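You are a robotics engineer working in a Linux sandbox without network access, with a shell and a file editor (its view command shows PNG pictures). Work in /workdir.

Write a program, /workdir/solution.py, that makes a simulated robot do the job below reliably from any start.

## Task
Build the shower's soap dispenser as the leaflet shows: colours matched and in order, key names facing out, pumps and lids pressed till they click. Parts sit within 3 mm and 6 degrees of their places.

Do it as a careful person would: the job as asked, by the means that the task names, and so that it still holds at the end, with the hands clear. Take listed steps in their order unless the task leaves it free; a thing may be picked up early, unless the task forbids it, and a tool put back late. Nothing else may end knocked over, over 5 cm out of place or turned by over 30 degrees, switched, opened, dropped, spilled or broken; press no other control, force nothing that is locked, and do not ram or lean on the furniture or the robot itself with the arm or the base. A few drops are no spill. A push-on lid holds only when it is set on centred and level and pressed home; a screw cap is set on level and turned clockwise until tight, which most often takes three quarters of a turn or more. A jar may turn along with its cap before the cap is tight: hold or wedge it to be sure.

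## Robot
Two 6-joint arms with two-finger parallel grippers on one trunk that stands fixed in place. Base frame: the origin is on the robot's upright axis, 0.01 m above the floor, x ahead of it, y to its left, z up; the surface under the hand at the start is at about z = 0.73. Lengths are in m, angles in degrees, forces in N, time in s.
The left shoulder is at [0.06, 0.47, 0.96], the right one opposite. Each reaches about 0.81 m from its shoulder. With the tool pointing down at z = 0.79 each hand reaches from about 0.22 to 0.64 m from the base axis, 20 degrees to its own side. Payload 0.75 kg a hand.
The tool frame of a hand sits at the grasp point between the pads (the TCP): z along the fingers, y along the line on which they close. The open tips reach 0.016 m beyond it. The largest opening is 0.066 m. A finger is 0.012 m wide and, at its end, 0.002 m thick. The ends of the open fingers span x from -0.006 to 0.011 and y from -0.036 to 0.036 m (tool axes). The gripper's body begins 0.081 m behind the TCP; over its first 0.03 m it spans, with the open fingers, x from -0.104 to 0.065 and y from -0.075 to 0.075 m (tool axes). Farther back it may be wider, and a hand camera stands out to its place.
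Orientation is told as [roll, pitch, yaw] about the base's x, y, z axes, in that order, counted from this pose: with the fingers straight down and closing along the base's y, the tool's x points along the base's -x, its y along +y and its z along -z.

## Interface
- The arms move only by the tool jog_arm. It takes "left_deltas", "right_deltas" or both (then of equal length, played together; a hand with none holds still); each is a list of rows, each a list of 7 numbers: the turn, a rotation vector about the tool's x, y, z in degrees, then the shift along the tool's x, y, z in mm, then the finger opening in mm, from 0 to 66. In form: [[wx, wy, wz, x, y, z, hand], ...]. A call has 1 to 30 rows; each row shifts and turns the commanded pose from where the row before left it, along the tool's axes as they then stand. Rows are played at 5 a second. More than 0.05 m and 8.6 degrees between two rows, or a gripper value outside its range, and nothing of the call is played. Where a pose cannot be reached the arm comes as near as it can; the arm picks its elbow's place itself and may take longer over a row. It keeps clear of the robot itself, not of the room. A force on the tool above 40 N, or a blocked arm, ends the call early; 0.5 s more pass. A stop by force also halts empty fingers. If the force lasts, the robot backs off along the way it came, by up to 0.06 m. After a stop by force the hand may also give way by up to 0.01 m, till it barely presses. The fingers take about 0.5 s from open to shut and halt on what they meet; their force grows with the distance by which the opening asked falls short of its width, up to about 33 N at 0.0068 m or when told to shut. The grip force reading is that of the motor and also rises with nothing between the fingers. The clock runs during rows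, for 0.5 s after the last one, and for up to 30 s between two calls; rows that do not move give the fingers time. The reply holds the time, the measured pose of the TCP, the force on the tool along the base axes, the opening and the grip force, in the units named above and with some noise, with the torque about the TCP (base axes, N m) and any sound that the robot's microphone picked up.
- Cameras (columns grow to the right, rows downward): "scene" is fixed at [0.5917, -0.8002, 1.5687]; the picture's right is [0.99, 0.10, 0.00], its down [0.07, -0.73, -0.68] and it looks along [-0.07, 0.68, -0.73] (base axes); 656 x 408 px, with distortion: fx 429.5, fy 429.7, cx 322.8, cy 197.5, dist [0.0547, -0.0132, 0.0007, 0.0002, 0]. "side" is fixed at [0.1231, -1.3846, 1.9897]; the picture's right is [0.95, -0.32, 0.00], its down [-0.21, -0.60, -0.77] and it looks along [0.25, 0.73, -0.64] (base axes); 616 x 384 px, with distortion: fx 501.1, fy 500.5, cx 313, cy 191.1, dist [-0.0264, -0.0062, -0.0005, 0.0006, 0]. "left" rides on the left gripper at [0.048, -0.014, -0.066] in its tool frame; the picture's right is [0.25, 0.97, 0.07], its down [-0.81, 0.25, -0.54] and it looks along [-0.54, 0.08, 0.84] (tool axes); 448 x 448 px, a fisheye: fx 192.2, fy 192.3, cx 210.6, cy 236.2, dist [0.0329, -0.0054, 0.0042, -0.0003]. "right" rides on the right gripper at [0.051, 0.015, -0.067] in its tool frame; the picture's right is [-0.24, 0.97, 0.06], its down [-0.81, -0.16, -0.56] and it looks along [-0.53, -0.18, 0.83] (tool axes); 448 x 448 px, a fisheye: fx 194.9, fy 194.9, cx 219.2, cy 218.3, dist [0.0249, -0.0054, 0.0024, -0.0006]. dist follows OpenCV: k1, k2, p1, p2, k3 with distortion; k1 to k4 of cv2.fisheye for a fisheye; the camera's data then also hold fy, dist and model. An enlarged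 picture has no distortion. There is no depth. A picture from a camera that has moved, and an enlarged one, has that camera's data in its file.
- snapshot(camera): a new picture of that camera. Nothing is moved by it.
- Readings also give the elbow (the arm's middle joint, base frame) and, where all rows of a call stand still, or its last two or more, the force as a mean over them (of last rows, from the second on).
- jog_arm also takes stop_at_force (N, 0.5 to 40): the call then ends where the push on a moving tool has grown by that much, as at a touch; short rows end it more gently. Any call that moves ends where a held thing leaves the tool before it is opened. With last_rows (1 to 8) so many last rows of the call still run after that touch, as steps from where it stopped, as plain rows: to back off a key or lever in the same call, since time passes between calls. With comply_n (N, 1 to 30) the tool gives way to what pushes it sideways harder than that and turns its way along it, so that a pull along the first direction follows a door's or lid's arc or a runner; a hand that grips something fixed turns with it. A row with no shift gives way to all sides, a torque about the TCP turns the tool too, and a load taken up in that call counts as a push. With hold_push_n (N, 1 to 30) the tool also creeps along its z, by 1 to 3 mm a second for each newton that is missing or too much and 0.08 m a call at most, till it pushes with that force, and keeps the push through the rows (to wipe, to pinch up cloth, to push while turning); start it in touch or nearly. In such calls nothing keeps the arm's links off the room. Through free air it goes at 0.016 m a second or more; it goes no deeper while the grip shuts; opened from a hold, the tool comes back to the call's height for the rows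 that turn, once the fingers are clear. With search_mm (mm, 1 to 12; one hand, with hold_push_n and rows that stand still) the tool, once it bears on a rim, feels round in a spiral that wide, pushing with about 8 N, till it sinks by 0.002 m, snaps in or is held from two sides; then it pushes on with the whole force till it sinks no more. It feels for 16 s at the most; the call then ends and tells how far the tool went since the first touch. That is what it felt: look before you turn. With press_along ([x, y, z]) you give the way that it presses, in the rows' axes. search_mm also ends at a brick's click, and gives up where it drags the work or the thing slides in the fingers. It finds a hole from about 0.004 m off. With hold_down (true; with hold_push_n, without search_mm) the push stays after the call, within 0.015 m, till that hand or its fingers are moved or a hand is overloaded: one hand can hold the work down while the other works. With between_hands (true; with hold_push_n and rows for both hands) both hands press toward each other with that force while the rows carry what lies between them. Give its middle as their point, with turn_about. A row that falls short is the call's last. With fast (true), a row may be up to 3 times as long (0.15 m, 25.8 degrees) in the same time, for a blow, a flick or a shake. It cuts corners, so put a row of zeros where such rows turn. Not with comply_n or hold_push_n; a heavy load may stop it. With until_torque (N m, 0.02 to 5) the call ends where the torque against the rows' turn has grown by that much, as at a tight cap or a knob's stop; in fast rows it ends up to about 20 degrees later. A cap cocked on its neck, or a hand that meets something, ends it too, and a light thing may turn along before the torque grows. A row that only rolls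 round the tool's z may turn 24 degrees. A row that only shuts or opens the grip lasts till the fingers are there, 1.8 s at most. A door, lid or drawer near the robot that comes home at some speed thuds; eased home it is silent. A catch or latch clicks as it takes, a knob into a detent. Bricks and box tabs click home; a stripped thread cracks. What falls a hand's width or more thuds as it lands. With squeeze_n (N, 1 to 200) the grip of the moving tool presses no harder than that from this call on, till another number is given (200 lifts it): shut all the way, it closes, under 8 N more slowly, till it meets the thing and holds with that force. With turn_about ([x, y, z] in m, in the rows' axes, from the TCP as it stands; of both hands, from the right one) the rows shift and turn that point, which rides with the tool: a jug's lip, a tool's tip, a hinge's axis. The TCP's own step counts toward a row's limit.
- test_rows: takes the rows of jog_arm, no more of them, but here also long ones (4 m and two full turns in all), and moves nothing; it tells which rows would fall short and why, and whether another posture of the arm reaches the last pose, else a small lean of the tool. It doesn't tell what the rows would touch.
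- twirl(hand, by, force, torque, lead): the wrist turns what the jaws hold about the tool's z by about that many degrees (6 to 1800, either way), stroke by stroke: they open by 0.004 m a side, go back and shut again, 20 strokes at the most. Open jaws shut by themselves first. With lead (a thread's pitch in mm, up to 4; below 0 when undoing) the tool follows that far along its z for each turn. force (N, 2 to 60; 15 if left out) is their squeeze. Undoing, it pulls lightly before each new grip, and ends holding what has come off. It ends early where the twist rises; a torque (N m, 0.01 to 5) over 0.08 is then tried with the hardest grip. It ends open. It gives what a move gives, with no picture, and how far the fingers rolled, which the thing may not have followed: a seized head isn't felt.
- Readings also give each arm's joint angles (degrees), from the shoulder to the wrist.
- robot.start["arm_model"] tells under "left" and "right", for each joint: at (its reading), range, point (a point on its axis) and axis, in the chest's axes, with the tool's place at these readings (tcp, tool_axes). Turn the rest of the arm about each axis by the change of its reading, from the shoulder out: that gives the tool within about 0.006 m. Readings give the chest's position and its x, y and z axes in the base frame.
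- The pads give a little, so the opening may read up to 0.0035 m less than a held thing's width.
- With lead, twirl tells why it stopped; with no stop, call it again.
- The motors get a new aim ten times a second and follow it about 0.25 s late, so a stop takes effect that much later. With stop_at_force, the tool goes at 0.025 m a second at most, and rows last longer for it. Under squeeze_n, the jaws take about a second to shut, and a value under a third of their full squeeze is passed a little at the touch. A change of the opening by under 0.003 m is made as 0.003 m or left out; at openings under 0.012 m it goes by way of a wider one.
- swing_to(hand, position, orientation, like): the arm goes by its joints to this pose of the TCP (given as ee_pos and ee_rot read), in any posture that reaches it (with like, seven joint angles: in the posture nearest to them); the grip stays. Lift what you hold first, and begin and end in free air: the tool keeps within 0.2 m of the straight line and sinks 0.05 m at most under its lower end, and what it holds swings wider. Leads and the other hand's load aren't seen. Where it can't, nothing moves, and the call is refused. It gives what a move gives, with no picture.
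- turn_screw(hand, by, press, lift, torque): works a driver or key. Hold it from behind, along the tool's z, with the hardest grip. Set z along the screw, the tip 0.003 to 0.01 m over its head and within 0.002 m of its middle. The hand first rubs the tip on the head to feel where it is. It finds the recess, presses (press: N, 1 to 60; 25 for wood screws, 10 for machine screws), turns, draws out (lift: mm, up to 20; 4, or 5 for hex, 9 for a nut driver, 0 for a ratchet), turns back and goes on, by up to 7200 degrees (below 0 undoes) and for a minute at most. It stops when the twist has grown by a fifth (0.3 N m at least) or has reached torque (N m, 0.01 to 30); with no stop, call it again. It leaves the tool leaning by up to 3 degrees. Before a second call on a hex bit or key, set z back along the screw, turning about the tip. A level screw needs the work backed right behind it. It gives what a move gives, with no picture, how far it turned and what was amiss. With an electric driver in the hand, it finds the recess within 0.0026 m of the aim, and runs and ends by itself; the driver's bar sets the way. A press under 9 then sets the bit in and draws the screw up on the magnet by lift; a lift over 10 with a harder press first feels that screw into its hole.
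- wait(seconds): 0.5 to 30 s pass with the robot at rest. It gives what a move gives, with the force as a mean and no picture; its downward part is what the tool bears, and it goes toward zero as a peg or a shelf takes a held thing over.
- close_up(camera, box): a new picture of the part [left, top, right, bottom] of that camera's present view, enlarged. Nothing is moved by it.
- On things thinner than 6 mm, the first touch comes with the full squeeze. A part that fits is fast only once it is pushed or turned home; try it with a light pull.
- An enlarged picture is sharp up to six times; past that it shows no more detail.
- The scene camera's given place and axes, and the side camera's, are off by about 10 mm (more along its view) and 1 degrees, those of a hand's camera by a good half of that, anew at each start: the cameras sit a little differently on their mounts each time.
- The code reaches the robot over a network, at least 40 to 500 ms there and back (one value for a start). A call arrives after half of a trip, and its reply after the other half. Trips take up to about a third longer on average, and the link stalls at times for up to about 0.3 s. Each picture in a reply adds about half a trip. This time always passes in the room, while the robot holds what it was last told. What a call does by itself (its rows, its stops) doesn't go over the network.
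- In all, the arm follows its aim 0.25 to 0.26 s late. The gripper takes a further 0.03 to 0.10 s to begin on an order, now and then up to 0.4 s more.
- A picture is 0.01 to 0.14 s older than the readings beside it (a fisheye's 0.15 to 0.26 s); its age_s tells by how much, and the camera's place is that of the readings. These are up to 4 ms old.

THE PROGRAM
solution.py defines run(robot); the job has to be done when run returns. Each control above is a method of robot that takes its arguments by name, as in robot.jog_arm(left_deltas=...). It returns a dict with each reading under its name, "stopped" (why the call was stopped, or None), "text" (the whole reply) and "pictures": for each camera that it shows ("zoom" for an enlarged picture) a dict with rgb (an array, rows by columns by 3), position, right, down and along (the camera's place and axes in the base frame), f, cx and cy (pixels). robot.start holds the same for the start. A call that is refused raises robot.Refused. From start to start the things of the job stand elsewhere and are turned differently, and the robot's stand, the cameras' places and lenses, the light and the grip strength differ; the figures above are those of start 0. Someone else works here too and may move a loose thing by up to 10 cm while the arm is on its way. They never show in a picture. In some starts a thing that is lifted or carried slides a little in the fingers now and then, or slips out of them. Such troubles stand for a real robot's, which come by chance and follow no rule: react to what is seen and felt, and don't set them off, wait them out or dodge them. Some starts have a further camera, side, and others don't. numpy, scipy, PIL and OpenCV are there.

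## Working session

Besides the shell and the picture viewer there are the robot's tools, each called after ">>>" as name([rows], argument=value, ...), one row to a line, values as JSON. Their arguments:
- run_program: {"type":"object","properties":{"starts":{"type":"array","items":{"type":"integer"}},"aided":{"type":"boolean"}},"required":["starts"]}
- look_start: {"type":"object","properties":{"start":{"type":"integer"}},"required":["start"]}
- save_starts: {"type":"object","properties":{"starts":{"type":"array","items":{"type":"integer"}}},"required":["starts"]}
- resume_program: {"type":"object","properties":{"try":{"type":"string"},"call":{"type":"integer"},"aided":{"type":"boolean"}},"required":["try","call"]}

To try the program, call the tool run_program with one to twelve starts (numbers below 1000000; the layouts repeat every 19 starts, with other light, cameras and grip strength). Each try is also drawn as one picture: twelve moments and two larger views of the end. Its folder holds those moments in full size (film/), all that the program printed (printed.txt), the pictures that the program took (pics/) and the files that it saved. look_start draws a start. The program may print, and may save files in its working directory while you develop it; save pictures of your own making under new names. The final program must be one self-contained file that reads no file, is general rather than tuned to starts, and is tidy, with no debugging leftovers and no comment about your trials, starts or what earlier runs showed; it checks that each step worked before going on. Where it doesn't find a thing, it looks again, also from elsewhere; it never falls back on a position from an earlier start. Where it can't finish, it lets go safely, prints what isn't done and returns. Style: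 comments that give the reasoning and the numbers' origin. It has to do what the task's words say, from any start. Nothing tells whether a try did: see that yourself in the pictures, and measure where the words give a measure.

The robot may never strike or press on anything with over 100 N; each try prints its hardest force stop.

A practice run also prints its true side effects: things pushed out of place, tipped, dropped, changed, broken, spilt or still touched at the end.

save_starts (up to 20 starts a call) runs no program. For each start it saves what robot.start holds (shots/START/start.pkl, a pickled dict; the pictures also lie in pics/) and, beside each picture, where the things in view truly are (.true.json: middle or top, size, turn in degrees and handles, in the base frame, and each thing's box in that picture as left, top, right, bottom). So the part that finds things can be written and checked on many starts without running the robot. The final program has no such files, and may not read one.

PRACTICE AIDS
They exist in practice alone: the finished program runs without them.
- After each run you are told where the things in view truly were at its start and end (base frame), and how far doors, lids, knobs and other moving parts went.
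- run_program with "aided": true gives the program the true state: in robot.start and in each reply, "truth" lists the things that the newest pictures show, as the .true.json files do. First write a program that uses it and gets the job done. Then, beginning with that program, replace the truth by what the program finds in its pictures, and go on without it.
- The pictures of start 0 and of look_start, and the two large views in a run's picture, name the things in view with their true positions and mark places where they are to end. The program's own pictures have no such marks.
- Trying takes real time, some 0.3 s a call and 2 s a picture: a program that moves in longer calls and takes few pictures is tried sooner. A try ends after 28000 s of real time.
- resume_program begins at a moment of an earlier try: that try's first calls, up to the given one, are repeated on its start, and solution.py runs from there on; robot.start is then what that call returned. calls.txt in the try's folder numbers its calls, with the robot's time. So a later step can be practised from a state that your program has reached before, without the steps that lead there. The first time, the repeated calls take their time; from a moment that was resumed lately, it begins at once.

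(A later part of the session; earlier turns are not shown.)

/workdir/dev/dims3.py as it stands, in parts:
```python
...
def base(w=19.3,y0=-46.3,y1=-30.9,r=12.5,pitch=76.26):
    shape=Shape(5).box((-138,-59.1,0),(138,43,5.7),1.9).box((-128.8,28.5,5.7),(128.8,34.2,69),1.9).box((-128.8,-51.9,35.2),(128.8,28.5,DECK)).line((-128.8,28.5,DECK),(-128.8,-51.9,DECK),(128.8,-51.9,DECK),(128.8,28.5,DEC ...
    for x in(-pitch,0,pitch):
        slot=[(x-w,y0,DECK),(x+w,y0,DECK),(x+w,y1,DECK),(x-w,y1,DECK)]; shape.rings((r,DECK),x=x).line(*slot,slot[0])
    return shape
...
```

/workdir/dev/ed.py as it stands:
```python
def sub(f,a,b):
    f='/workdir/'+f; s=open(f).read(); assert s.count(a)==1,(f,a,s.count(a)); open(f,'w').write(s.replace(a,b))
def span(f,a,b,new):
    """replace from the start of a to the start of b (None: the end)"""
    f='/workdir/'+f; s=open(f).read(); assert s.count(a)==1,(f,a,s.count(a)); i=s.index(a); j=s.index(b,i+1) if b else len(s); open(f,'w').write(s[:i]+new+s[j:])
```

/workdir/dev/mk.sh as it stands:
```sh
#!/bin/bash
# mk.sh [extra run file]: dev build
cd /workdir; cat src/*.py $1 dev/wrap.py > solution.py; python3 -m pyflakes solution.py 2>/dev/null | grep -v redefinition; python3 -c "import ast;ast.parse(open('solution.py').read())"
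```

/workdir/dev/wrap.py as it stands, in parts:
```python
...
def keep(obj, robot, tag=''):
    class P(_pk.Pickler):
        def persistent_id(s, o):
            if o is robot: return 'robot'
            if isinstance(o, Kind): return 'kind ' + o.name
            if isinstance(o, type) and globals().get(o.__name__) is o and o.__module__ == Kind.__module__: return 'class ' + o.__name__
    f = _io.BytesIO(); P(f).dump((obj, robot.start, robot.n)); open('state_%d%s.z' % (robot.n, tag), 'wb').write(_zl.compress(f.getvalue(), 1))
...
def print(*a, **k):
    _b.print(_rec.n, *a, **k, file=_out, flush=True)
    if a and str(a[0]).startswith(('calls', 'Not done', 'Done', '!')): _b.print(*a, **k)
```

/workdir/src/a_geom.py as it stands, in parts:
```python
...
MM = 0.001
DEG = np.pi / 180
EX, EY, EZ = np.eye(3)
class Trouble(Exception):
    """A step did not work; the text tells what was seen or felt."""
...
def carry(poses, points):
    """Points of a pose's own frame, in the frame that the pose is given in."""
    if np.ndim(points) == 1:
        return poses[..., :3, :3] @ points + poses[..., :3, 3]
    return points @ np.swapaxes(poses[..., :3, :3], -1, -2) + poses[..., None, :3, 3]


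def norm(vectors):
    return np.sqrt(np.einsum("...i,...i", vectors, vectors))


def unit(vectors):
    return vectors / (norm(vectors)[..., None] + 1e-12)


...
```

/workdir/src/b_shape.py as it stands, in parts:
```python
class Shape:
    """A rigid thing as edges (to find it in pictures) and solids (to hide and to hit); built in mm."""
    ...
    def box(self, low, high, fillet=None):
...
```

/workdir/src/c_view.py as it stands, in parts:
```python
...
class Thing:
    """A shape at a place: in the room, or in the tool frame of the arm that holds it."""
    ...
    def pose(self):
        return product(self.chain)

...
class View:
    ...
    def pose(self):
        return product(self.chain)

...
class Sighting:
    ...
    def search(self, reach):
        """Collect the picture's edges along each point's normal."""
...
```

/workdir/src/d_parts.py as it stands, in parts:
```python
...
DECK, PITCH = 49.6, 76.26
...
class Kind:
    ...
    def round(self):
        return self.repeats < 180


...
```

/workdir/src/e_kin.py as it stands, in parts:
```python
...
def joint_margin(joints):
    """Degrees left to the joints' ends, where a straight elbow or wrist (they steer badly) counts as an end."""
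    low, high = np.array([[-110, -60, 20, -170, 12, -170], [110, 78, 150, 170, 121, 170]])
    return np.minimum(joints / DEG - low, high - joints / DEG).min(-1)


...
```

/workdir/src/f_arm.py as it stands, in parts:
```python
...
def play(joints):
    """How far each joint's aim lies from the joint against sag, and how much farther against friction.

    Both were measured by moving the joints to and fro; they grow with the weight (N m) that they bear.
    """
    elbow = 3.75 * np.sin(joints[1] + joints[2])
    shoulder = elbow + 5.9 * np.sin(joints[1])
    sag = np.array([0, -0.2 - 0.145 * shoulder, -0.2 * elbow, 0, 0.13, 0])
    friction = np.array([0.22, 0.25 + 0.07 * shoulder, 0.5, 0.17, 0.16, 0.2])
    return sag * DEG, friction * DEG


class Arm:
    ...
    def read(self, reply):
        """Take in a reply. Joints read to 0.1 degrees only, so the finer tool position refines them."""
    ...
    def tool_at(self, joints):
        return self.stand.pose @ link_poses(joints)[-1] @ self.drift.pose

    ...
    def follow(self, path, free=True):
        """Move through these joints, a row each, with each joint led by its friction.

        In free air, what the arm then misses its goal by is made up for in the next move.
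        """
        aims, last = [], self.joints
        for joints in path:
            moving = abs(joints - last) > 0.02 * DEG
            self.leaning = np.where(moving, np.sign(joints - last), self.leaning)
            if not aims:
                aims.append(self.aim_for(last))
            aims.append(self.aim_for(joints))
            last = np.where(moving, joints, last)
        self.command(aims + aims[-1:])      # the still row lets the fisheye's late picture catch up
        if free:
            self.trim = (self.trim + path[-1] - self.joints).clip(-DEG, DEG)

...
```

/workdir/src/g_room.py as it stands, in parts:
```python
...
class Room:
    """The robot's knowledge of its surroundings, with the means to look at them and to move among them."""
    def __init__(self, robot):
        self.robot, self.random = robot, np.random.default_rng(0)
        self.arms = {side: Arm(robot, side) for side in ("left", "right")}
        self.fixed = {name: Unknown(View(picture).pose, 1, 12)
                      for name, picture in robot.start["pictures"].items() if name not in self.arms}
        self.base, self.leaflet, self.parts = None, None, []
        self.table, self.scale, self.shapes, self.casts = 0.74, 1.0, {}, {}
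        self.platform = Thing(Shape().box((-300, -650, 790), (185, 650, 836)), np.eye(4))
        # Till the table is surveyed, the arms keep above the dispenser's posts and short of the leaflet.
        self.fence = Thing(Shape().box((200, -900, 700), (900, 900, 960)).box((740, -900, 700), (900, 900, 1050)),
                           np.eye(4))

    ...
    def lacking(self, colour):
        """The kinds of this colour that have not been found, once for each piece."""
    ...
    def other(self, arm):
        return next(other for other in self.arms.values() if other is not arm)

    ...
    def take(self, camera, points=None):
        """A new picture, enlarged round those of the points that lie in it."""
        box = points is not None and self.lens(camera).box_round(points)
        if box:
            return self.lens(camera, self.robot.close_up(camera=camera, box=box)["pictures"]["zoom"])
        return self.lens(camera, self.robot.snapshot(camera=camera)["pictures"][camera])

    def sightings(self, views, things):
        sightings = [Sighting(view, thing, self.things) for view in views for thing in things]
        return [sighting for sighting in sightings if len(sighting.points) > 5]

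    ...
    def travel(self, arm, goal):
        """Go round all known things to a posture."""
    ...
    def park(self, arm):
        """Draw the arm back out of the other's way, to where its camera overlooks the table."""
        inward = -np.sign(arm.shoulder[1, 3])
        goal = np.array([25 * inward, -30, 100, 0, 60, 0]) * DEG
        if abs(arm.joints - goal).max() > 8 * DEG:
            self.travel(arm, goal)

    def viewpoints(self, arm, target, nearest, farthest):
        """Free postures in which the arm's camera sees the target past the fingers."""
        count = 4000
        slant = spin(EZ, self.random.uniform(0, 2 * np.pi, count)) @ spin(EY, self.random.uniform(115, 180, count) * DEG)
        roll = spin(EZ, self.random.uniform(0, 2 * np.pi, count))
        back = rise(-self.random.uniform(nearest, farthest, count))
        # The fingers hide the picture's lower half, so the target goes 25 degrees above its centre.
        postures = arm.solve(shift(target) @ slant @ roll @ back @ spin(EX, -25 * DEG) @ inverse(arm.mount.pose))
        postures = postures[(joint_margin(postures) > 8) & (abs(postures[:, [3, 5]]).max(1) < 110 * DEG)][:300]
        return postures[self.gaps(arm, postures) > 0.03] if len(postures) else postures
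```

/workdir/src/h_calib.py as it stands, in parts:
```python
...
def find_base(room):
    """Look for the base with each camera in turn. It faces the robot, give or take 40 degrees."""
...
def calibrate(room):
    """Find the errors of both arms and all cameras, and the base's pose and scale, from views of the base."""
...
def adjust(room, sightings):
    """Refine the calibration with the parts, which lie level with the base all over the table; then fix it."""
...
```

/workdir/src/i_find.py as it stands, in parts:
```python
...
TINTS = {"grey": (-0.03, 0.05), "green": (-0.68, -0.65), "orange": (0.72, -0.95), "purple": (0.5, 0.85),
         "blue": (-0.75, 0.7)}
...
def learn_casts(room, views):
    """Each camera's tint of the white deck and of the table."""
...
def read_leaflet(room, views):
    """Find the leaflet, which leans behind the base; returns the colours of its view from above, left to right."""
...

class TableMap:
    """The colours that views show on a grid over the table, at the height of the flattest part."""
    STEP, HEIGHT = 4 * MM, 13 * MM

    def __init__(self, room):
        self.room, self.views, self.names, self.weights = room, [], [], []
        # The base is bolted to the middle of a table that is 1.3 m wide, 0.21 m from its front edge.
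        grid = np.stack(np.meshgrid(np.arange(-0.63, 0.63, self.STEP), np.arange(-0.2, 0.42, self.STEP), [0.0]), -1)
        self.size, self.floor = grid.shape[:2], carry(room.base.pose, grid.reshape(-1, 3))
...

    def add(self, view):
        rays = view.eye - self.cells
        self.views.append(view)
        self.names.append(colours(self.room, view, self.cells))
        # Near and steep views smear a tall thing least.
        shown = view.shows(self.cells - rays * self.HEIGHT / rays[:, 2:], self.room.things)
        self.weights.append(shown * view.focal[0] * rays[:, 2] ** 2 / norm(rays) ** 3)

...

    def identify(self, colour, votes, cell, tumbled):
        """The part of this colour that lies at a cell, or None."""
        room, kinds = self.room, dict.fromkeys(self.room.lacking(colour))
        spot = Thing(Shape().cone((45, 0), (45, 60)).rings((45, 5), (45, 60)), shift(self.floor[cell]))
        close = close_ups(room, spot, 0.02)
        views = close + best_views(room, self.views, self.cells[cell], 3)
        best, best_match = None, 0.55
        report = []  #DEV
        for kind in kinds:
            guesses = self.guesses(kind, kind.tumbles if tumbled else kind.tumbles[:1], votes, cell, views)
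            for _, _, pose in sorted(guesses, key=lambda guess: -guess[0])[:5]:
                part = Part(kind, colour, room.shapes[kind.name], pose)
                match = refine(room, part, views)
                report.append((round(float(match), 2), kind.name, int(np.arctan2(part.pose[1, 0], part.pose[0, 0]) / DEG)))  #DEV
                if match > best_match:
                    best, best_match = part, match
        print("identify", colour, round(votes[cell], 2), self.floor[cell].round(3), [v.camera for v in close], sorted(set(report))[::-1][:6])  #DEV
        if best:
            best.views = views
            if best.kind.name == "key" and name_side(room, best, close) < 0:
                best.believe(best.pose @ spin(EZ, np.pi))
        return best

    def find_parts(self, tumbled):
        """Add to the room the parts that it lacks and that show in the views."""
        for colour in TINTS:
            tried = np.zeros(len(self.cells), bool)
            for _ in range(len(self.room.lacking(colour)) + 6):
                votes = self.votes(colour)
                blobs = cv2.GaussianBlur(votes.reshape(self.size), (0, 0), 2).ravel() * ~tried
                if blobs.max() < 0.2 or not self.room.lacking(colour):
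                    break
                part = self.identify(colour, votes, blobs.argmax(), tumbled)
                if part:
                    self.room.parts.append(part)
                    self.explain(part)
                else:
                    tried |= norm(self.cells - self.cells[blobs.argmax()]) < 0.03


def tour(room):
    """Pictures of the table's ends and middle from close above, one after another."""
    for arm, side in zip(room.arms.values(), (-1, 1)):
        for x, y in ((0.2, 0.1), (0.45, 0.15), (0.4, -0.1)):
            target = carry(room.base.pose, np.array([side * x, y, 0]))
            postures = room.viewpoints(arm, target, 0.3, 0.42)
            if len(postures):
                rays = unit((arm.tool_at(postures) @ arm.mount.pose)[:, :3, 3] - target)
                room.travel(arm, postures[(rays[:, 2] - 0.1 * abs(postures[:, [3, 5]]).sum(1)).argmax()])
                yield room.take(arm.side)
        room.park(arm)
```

View /workdir/start0/pics/000_scene.png

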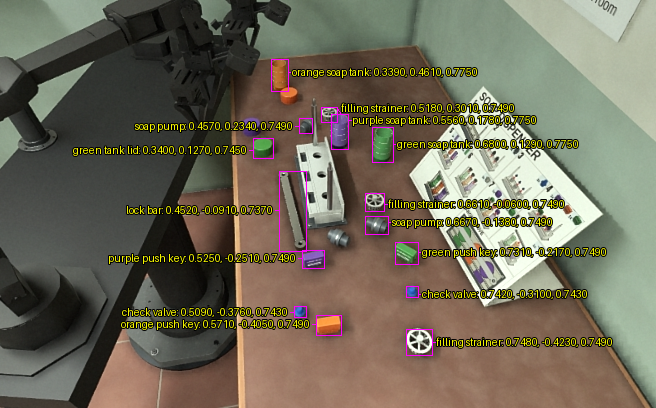

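```bash
cd /workdir && ls -t pics | head -50; ls pics | grep -i leaf; tail -45 runs/018_start0/printed.txt | cut -c1-250
```

```text
a1.png
a2.png
a.png
b.png
cal10.png
cal4.png
cal0.png
grip2.png
grip.png
all1.png
all0.png
table.png
leaf.png
leaf.png
calls 413 wall 403 in calls 389 cpu 16 clock 723 MB 187
```

View /workdir/pics/leaf.png

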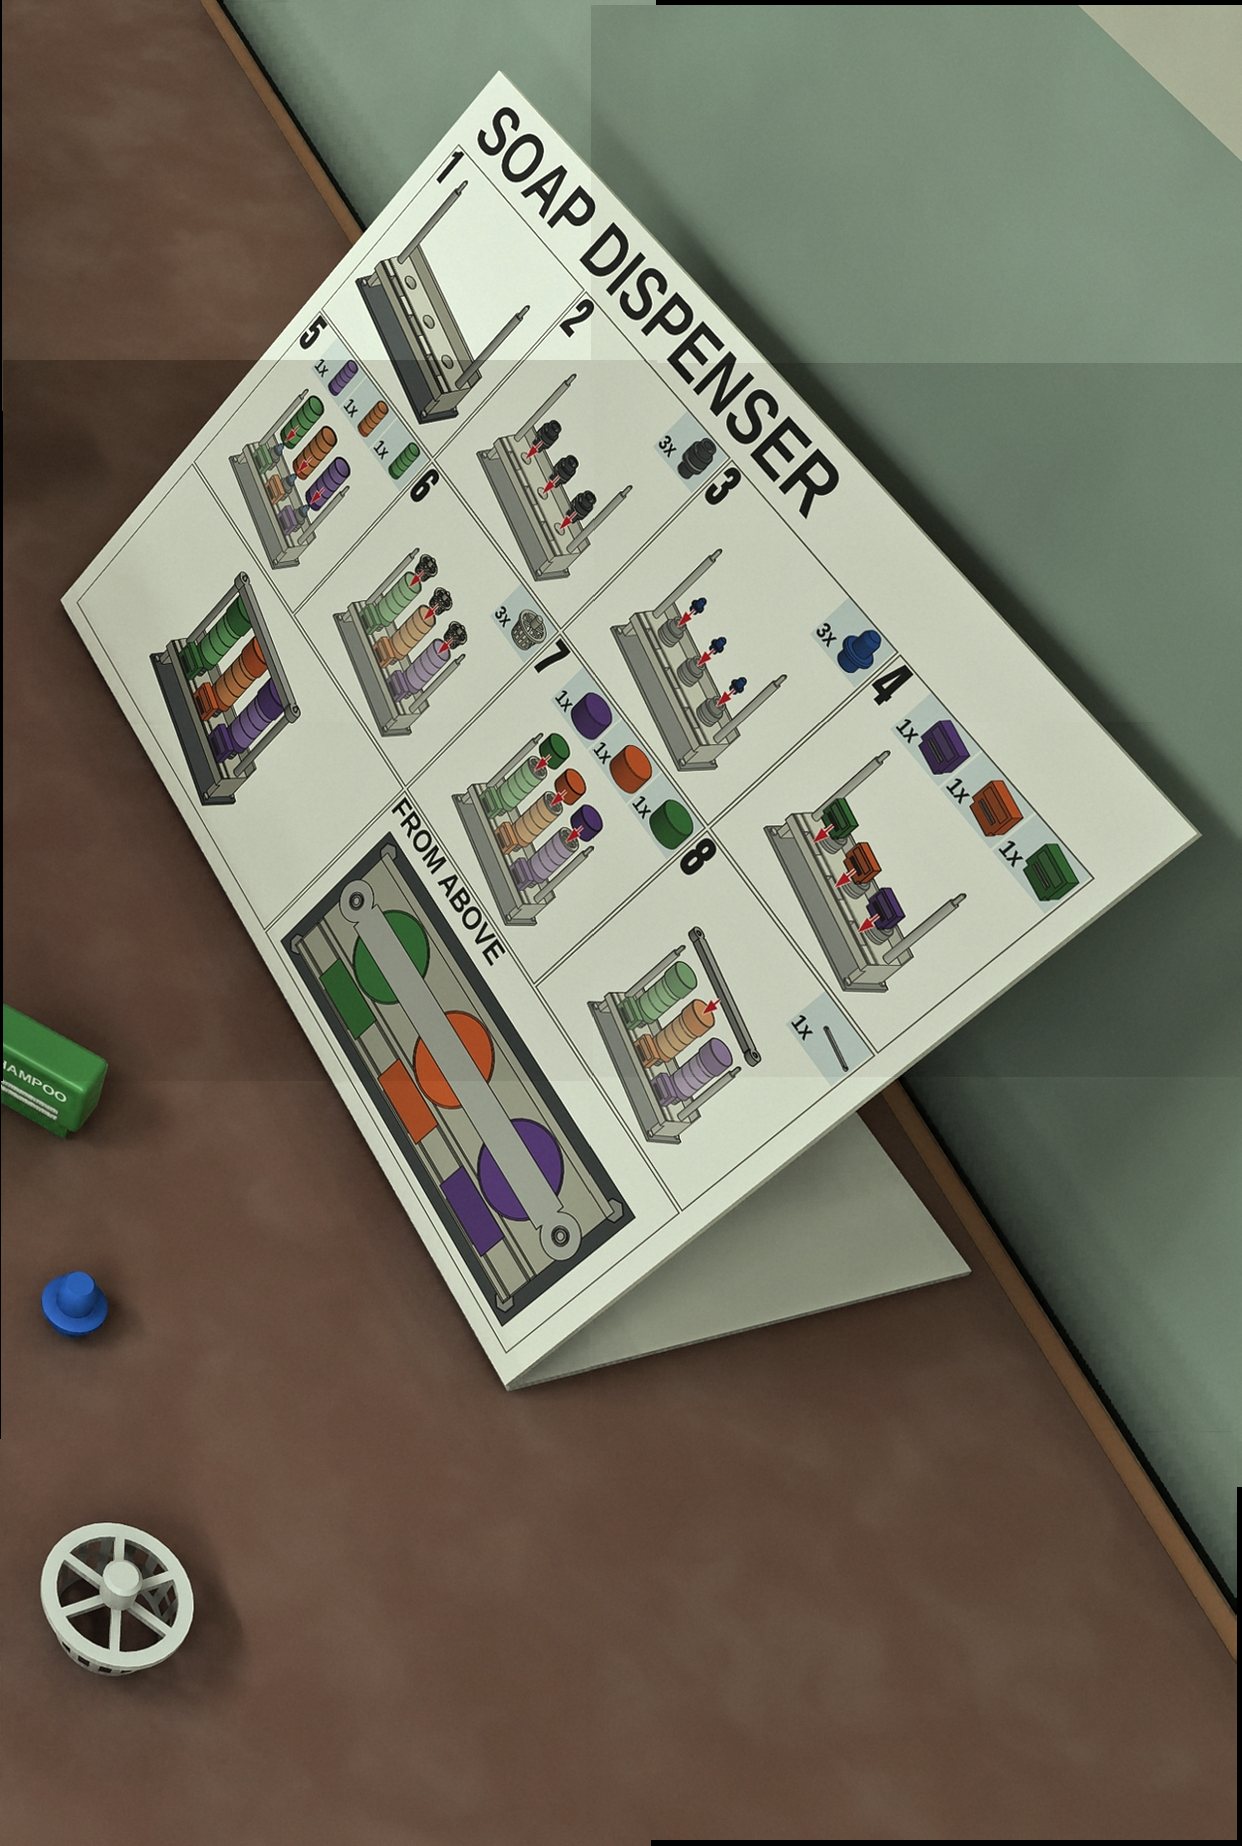

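```bash
cd /workdir && ls shots | tr '\n' ' '; cat dev/t19.py; sed -i 's/\[\[-110, -60, 20, -170, 12, -170\]/[[-110, -60, 15, -170, 12, -170]/' src/e_kin.py; (python3 dev/t18.py 0 1 2 3 4 5 6 7 8 9 > /tmp/a.txt 2>&1 &  python3 dev/t18.py 10 11 12 13 14 15 16 17 18 > /tmp/b.txt 2>&1; wait); cat /tmp/a.txt /tmp/b.txt
```

```text
0 1 10 11 12 13 14 15 16 17 18 19 1900 190002 1901 2 20 21 3 38 39 4 5 57 6 7 8 9 from t18 import *
import t18
t18.print=lambda *a:0
def diag(room,p,pose):
    grips,widths=grasps(room,p.kind); o=''
    d=min(norm((pose[:3,3]-a.shoulder[:3,3])[:2]) for a in room.arms.values()); o+='d%.3f '%d
    for arm in room.arms.values():
        c,t=stances(room,arm,p,pose,grips,widths,True); e=stances(room,arm,p,pose,grips,widths)[0]
        ok=np.isfinite(c)
        if ok.any():
            o+=f'{arm.side[0]} ik{np.flatnonzero(ok).tolist()[:12]} ok{np.flatnonzero(np.isfinite(e)).tolist()[:12]} '.replace(', ',',')
            if not np.isfinite(e).any():
                i=c.argmin(); b=arm.balls(arm.solve(t[i]),min(widths[i]+SPARE,WIDEST))
                o+=str({n:round(g) for n,g in [('table',(b[:,2]-b[:,3]-room.table).min()*1000)]+[(str(x) if isinstance(x,Part) else 'base' if x is room.base else 'leaf' if x is room.leaflet else 'plat',(x.shape.distance(carry(inverse(x.pose),b[:,:3]))-b[:,3]).min()*1000) for x in room.things if x is not p] if g<1})
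    return o
for st in map(int,sys.argv[1:]):
    room=layout(st)
    for k in KINDS:
        for i,p in enumerate([p for p in room.parts if p.kind is k]):
            s=seat_of(room,k,0 if k.name=='bar' else SOAPS.index(p.colour)-1 if p.colour in SOAPS else i-1)
            c,m=plan(room,p,s)
            if not m: print(st,p,'| pick',diag(room,p,p.pose),'| seat',diag(room,p,s))
            p.believe(s)
0 2s puL31:4.3 NONE:grey pump vaR32:3.6 NONE:blue valve vaR32:3.4 NONE:green key keR142:3.1 keR142:2.8 taL31:4.3 taL34:2.6 taL32:5.0 NONE:grey strainer stL34:2.5 stR32:3.1 liL35:2.2 NONE:grey bar
1 2s puL6:5.9 puL29:6.3 vaL34:2.4 vaL35:2.0 vaL1:2.8 keL142:4.1 keL108:2.3 keL73:3.0 taL1:2.1 taL35:2.1 taL0:2.0 stL0:2.0 stL0:2.0 stL0:2.0 liL35:2.4 baL0:2.2
2 3s puL37:5.9x2 puR5:4.5 vaR32:4.0 vaR33:2.8 vaR33:2.8 keR67:9.9x3 keR105:6.6x2 keR142:2.5 taL0:2.0 taL35:2.0 taL34:2.3 stL31:7.3 stR33:2.6 stL34:2.4 liR31:4.4 NONE:grey bar
3 3s puR36:6.9x2 puL6:5.0 vaL1:2.1 vaR35:4.1x2 vaL34:2.2 keR32:6.2x2 keL109:2.3 keR33:5.7x2 taL0:2.0 taL0:2.0 taL0:2.0 stL0:2.0 stL1:2.2 stL0:2.0 liL33:3.1 baL0:2.1
4 2s puL6:5.0 puR30:5.0 vaR34:4.6x2 vaL35:2.0 vaL33:2.4 keL69:5.7x2 keR2:6.3x2 NONE:purple key taL0:2.0 taL35:2.1 NONE:purple tank stL32:3.8 stR31:4.0 stR32:3.1 liL0:2.2 baL34:2.7
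5 2s puL31:4.4 puR30:5.3 vaR33:2.6 vaR35:2.3 vaL32:3.5 keL141:2.6 keR72:3.0 keR75:3.0 taL33:3.3 taR32:2.9 taL0:6.2x2 stL34:2.3 stR32:4.3 stR33:2.6 liR3:3.2 baR34:2.5
6 1s puR29:5.7 puR30:6.1 vaL4:3.3 vaR35:2.3 vaL31:4.0 keR75:3.2 keR143:3.0 keR142:2.7 taL34:2.5 taL32:5.5 taR31:3.9 stL33:2.7 stR34:2.3 stL31:4.3 liR33:3.1 baR33:3.3
7 3s puL13:7.8x2 puL31:4.2 vaL1:2.1 vaR0:4.1x2 vaL3:2.5 keL142:2.7 keL110:3.6 keR71:4.9x2 taL0:2.0 taL0:2.0 taL33:2.8 stR34:4.2x2 stL0:2.0 stL1:2.4 liL32:3.7 baL0:2.2
8 2s NONE:grey pump puR30:4.9 vaL33:3.0 vaR34:2.4 vaR34:2.7 keR0:7.8x3 keR142:3.6 keL141:10.7x4 NONE:green tank taL6:4.6 taL33:5.0x2 stR31:3.7 stL32:3.2 stR32:3.0 liL33:3.1 NONE:grey bar
9 2s NONE:grey pump puR31:3.8 vaR32:3.5 vaL34:2.7 vaR4:2.8 keL74:2.7 keR74:3.5 keR142:2.7 taL33:3.1 taR33:3.2 taL34:6.2x2 stR31:3.8 stR33:2.4 stL32:3.3 liL34:2.5 baR68:4.8
10 2s puL5:4.2 puL36:7.3x2 vaL33:3.5 vaL35:2.2 vaL35:2.2 keL33:5.6x2 keL73:3.7 keL142:2.9 taL35:2.2 taL0:2.0 taL0:2.0 stL34:2.3 stL0:2.0 stL35:2.7 liL0:2.2 baL1:2.2
11 2s puL4:4.0 puL5:4.9 vaL33:2.7 vaL0:2.0 vaL33:3.0 keL142:2.7 keL108:2.3 keL140:4.3 taL34:2.4 taL0:2.0 taL35:2.1 stL0:2.0 stR35:4.2x2 stL0:2.0 liL1:2.2 baL35:2.5
12 2s puL36:6.6x2 puL31:4.6 vaL33:3.5 vaL33:3.1 vaR35:4.2x2 keL142:3.3 keL108:2.3 keL142:3.1 taL35:2.1 taL0:2.0 taL35:2.1 stL0:2.1 stL35:2.1 stL33:2.4 liL34:3.3 baL0:2.2
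13 3s puL5:3.9 puL24:10.0x2 vaL1:2.2 vaL34:2.6 vaR34:4.3x2 keL3:6.0x2 keR73:4.6x2 keL73:2.7 taL35:2.2 taL0:2.0 taL0:2.0 stR35:4.2x2 stL34:2.2 stL35:2.0 liL33:3.2 baL1:2.2
14 3s NONE:grey pump puL6:6.2 vaR33:4.8x2 vaL0:2.0 vaL33:5.4 keL109:4.6x2 keL72:2.8 keL142:2.5 taL35:2.1 taL0:2.0 taL35:2.1 stR35:4.2x2 stR34:4.2x2 stL33:2.4 liL33:3.6 baL31:7.1
15 2s puL5:4.2 puR36:6.9x2 vaL34:2.8 vaL34:2.1 vaL35:2.3 keL142:2.2 keL142:3.4 keR106:6.0x2 taL0:2.1 taL35:2.1 taL0:2.0 stL33:2.5 stL35:2.0 stL35:2.0 NONE:green lid baL0:2.2
16 2s NONE:grey pump puR4:4.3 vaR33:3.0 vaR35:2.3 vaR34:2.5 NONE:green key NONE:orange key NONE:purple key NONE:green tank NONE:orange tank NONE:purple tank stR32:3.1 NONE:grey strainer stR34:2.2 liR33:3.1 baR68:4.3
17 3s NONE:grey pump NONE:grey pump vaR34:2.4 vaR34:2.8 NONE:blue valve NONE:green key keR143:2.6 keR142:2.8 NONE:green tank NONE:orange tank NONE:purple tank NONE:grey strainer stR34:2.3 NONE:grey strainer liR33:3.0 NONE:grey bar
18 2s puR30:8.4x2 NONE:grey pump vaL33:3.1 vaL1:2.3 vaL32:3.3 keR71:4.7x2 keL73:2.9 NONE:purple key taL35:2.2 taL0:2.0 taL35:4.3 stL34:2.2 stL32:3.4 stR31:4.2 liL1:2.5 baL0:2.2
```

```bash
cd /workdir && cp -r src /workdir/dev/src_bak1 && cat > /tmp/e.py <<'EOF'
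exec(open('/workdir/dev/ed.py').read())
sub('src/g_room.py',"self.base, self.leaflet, self.parts = None, None, []","self.base, self.leaflet, self.order, self.parts = None, None, None, []")
span('src/i_find.py','class TableMap:','    def add(self, view):','''def overlook(room, target):
    """A picture of a spot of the table from steeply above, by the nearer hand."""
    arm = min(room.arms.values(), key=lambda arm: norm(arm.shoulder[:3, 3] - target))
    room.park(room.other(arm))
    postures = room.viewpoints(arm, target, 0.28, 0.42)
    if len(postures):
        rays = unit((arm.tool_at(postures) @ arm.mount.pose)[:, :3, 3] - target)
        room.travel(arm, postures[(rays[:, 2] - 0.1 * abs(postures[:, [3, 5]]).sum(1)).argmax()])
    return room.take(arm.side)


def tour(room):
    """Pictures of the whole table from close above, from its left end round the base to its right end."""
    spots = ((-0.4, -0.1), (-0.45, 0.15), (-0.2, 0.1), (0, 0.13), (0.2, 0.1), (0.45, 0.15), (0.4, -0.1))
    views = [overlook(room, carry(room.base.pose, np.array([x, y, 0]))) for x, y in spots]
    room.park_both()
    return views


class TableMap:
    """The colours that views show on a grid over the table and the deck, at the height of the flattest part."""
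    STEP, HEIGHT = 4 * MM, 13 * MM

    def __init__(self, room, views):
        self.room, self.views, self.names, self.weights = room, [], [], []
        # The base is bolted to the middle of a table that is 1.3 m wide, 0.21 m from its front edge.
        x, y = np.meshgrid(np.arange(-0.63, 0.63, self.STEP), np.arange(-0.2, 0.42, self.STEP))
        z = np.where((abs(x) < 0.129) & (abs(y + 0.012) < 0.04), DECK * room.scale * MM, 0)
        self.size, self.floor = x.shape, carry(room.base.pose, np.c_[x.ravel(), y.ravel(), z.ravel()])
        self.cells, self.tree = self.floor + self.HEIGHT * EZ, KDTree(self.floor[:, :2])
        for view in views:
            self.add(view)

''')
sub('src/i_find.py','''    def identify(self, colour, votes, cell, tumbled):
        """The part of this colour that lies at a cell, or None."""
        room, kinds = self.room, dict.fromkeys(self.room.lacking(colour))
''','''    def identify(self, colour, votes, cell, thorough):
        """The part of this colour that lies at a cell, or None. A thorough look goes near and tries every face."""
        room, kinds = self.room, dict.fromkeys(self.room.lacking(colour))
        if thorough:
            self.add(overlook(room, self.cells[cell]))
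''')
sub('src/i_find.py','kind.tumbles if tumbled else','kind.tumbles if thorough else')
sub('src/i_find.py','def find_parts(self, tumbled):','def find_parts(self, thorough):')
sub('src/i_find.py','blobs.argmax(), tumbled)','blobs.argmax(), thorough)')
span('src/i_find.py','''def tour(room):
    """Pictures of the table's ends''',None,'''def search(room, views):
    """Find the parts that the room lacks: by these views, and then by ever new ones."""
    for again in (False, True, True):
        if any(map(room.lacking, TINTS)):
            TableMap(room, (tour(room) if again else views) + room.take_all()).find_parts(thorough=True)
    for colour in TINTS:
        for kind in room.lacking(colour):
            raise Trouble(f"one {colour} {kind.name} is nowhere to be seen")
''')
sub('src/g_room.py','''    def sightings(self, views, things):''','''    def take_all(self):
        return [self.take(camera) for camera in [*self.arms, *self.fixed]]

    def sightings(self, views, things):''')
sub('src/g_room.py','''    def viewpoints(self''','''    def park_both(self):
        for arm in self.arms.values():
            self.park(arm)

    def viewpoints(self''')
sub('src/f_arm.py','np.array([0.22, 0.25','np.array([0.27, 0.25')
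sub('src/f_arm.py','(self.trim + path[-1] - self.joints)','(self.trim + 0.4 * (path[-1] - self.joints))')
EOF
python3 /tmp/e.py; cat > dev/x2.py <<'EOF'
def survey(room):
    room.park_both()
    room.base=find_base(room)
    sightings,views=calibrate(room); views+=tour(room)+room.take_all()
    learn_casts(room,views)
    room.order=read_leaflet(room,views)
    TableMap(room,views).find_parts(False)
    print('! first pass',len(room.parts))
    search(room,views)
    adjust(room,sightings)
    room.fence=Thing(Shape().box((-800,-900,0),(-680,600,900)).box((-900,480,0),(900,600,900)),room.base.pose)
    for p in room.parts: p.views=[]
def run(robot):
    room=Room(robot); survey(room); keep(room,robot); E=[]; bad=[]
    for t in robot.start['truth']:
        p=min(room.parts,key=lambda p:norm(p.middle-t['centre'])); E.append((p.middle-t['centre'])/MM)
        y=(np.arctan2(p.pose[1,0],p.pose[0,0])/DEG-t['yaw']+90*(p.kind.name=='pump')+180)%360-180
        if p.kind.name not in t['name'] or norm(E[-1])>12 or p.kind.name in('key','pump') and abs(y)>4: bad.append((t['name'],str(p),E[-1].round(),round(y)))
    print('! scale %.3f'%room.scale,'found',len(room.parts),room.order,np.median(E,0).round(1),np.median(abs(E-np.median(E,0)),0).round(1),bad)
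EOF
dev/mk.sh dev/x2.py
```

```text
(no output)
```

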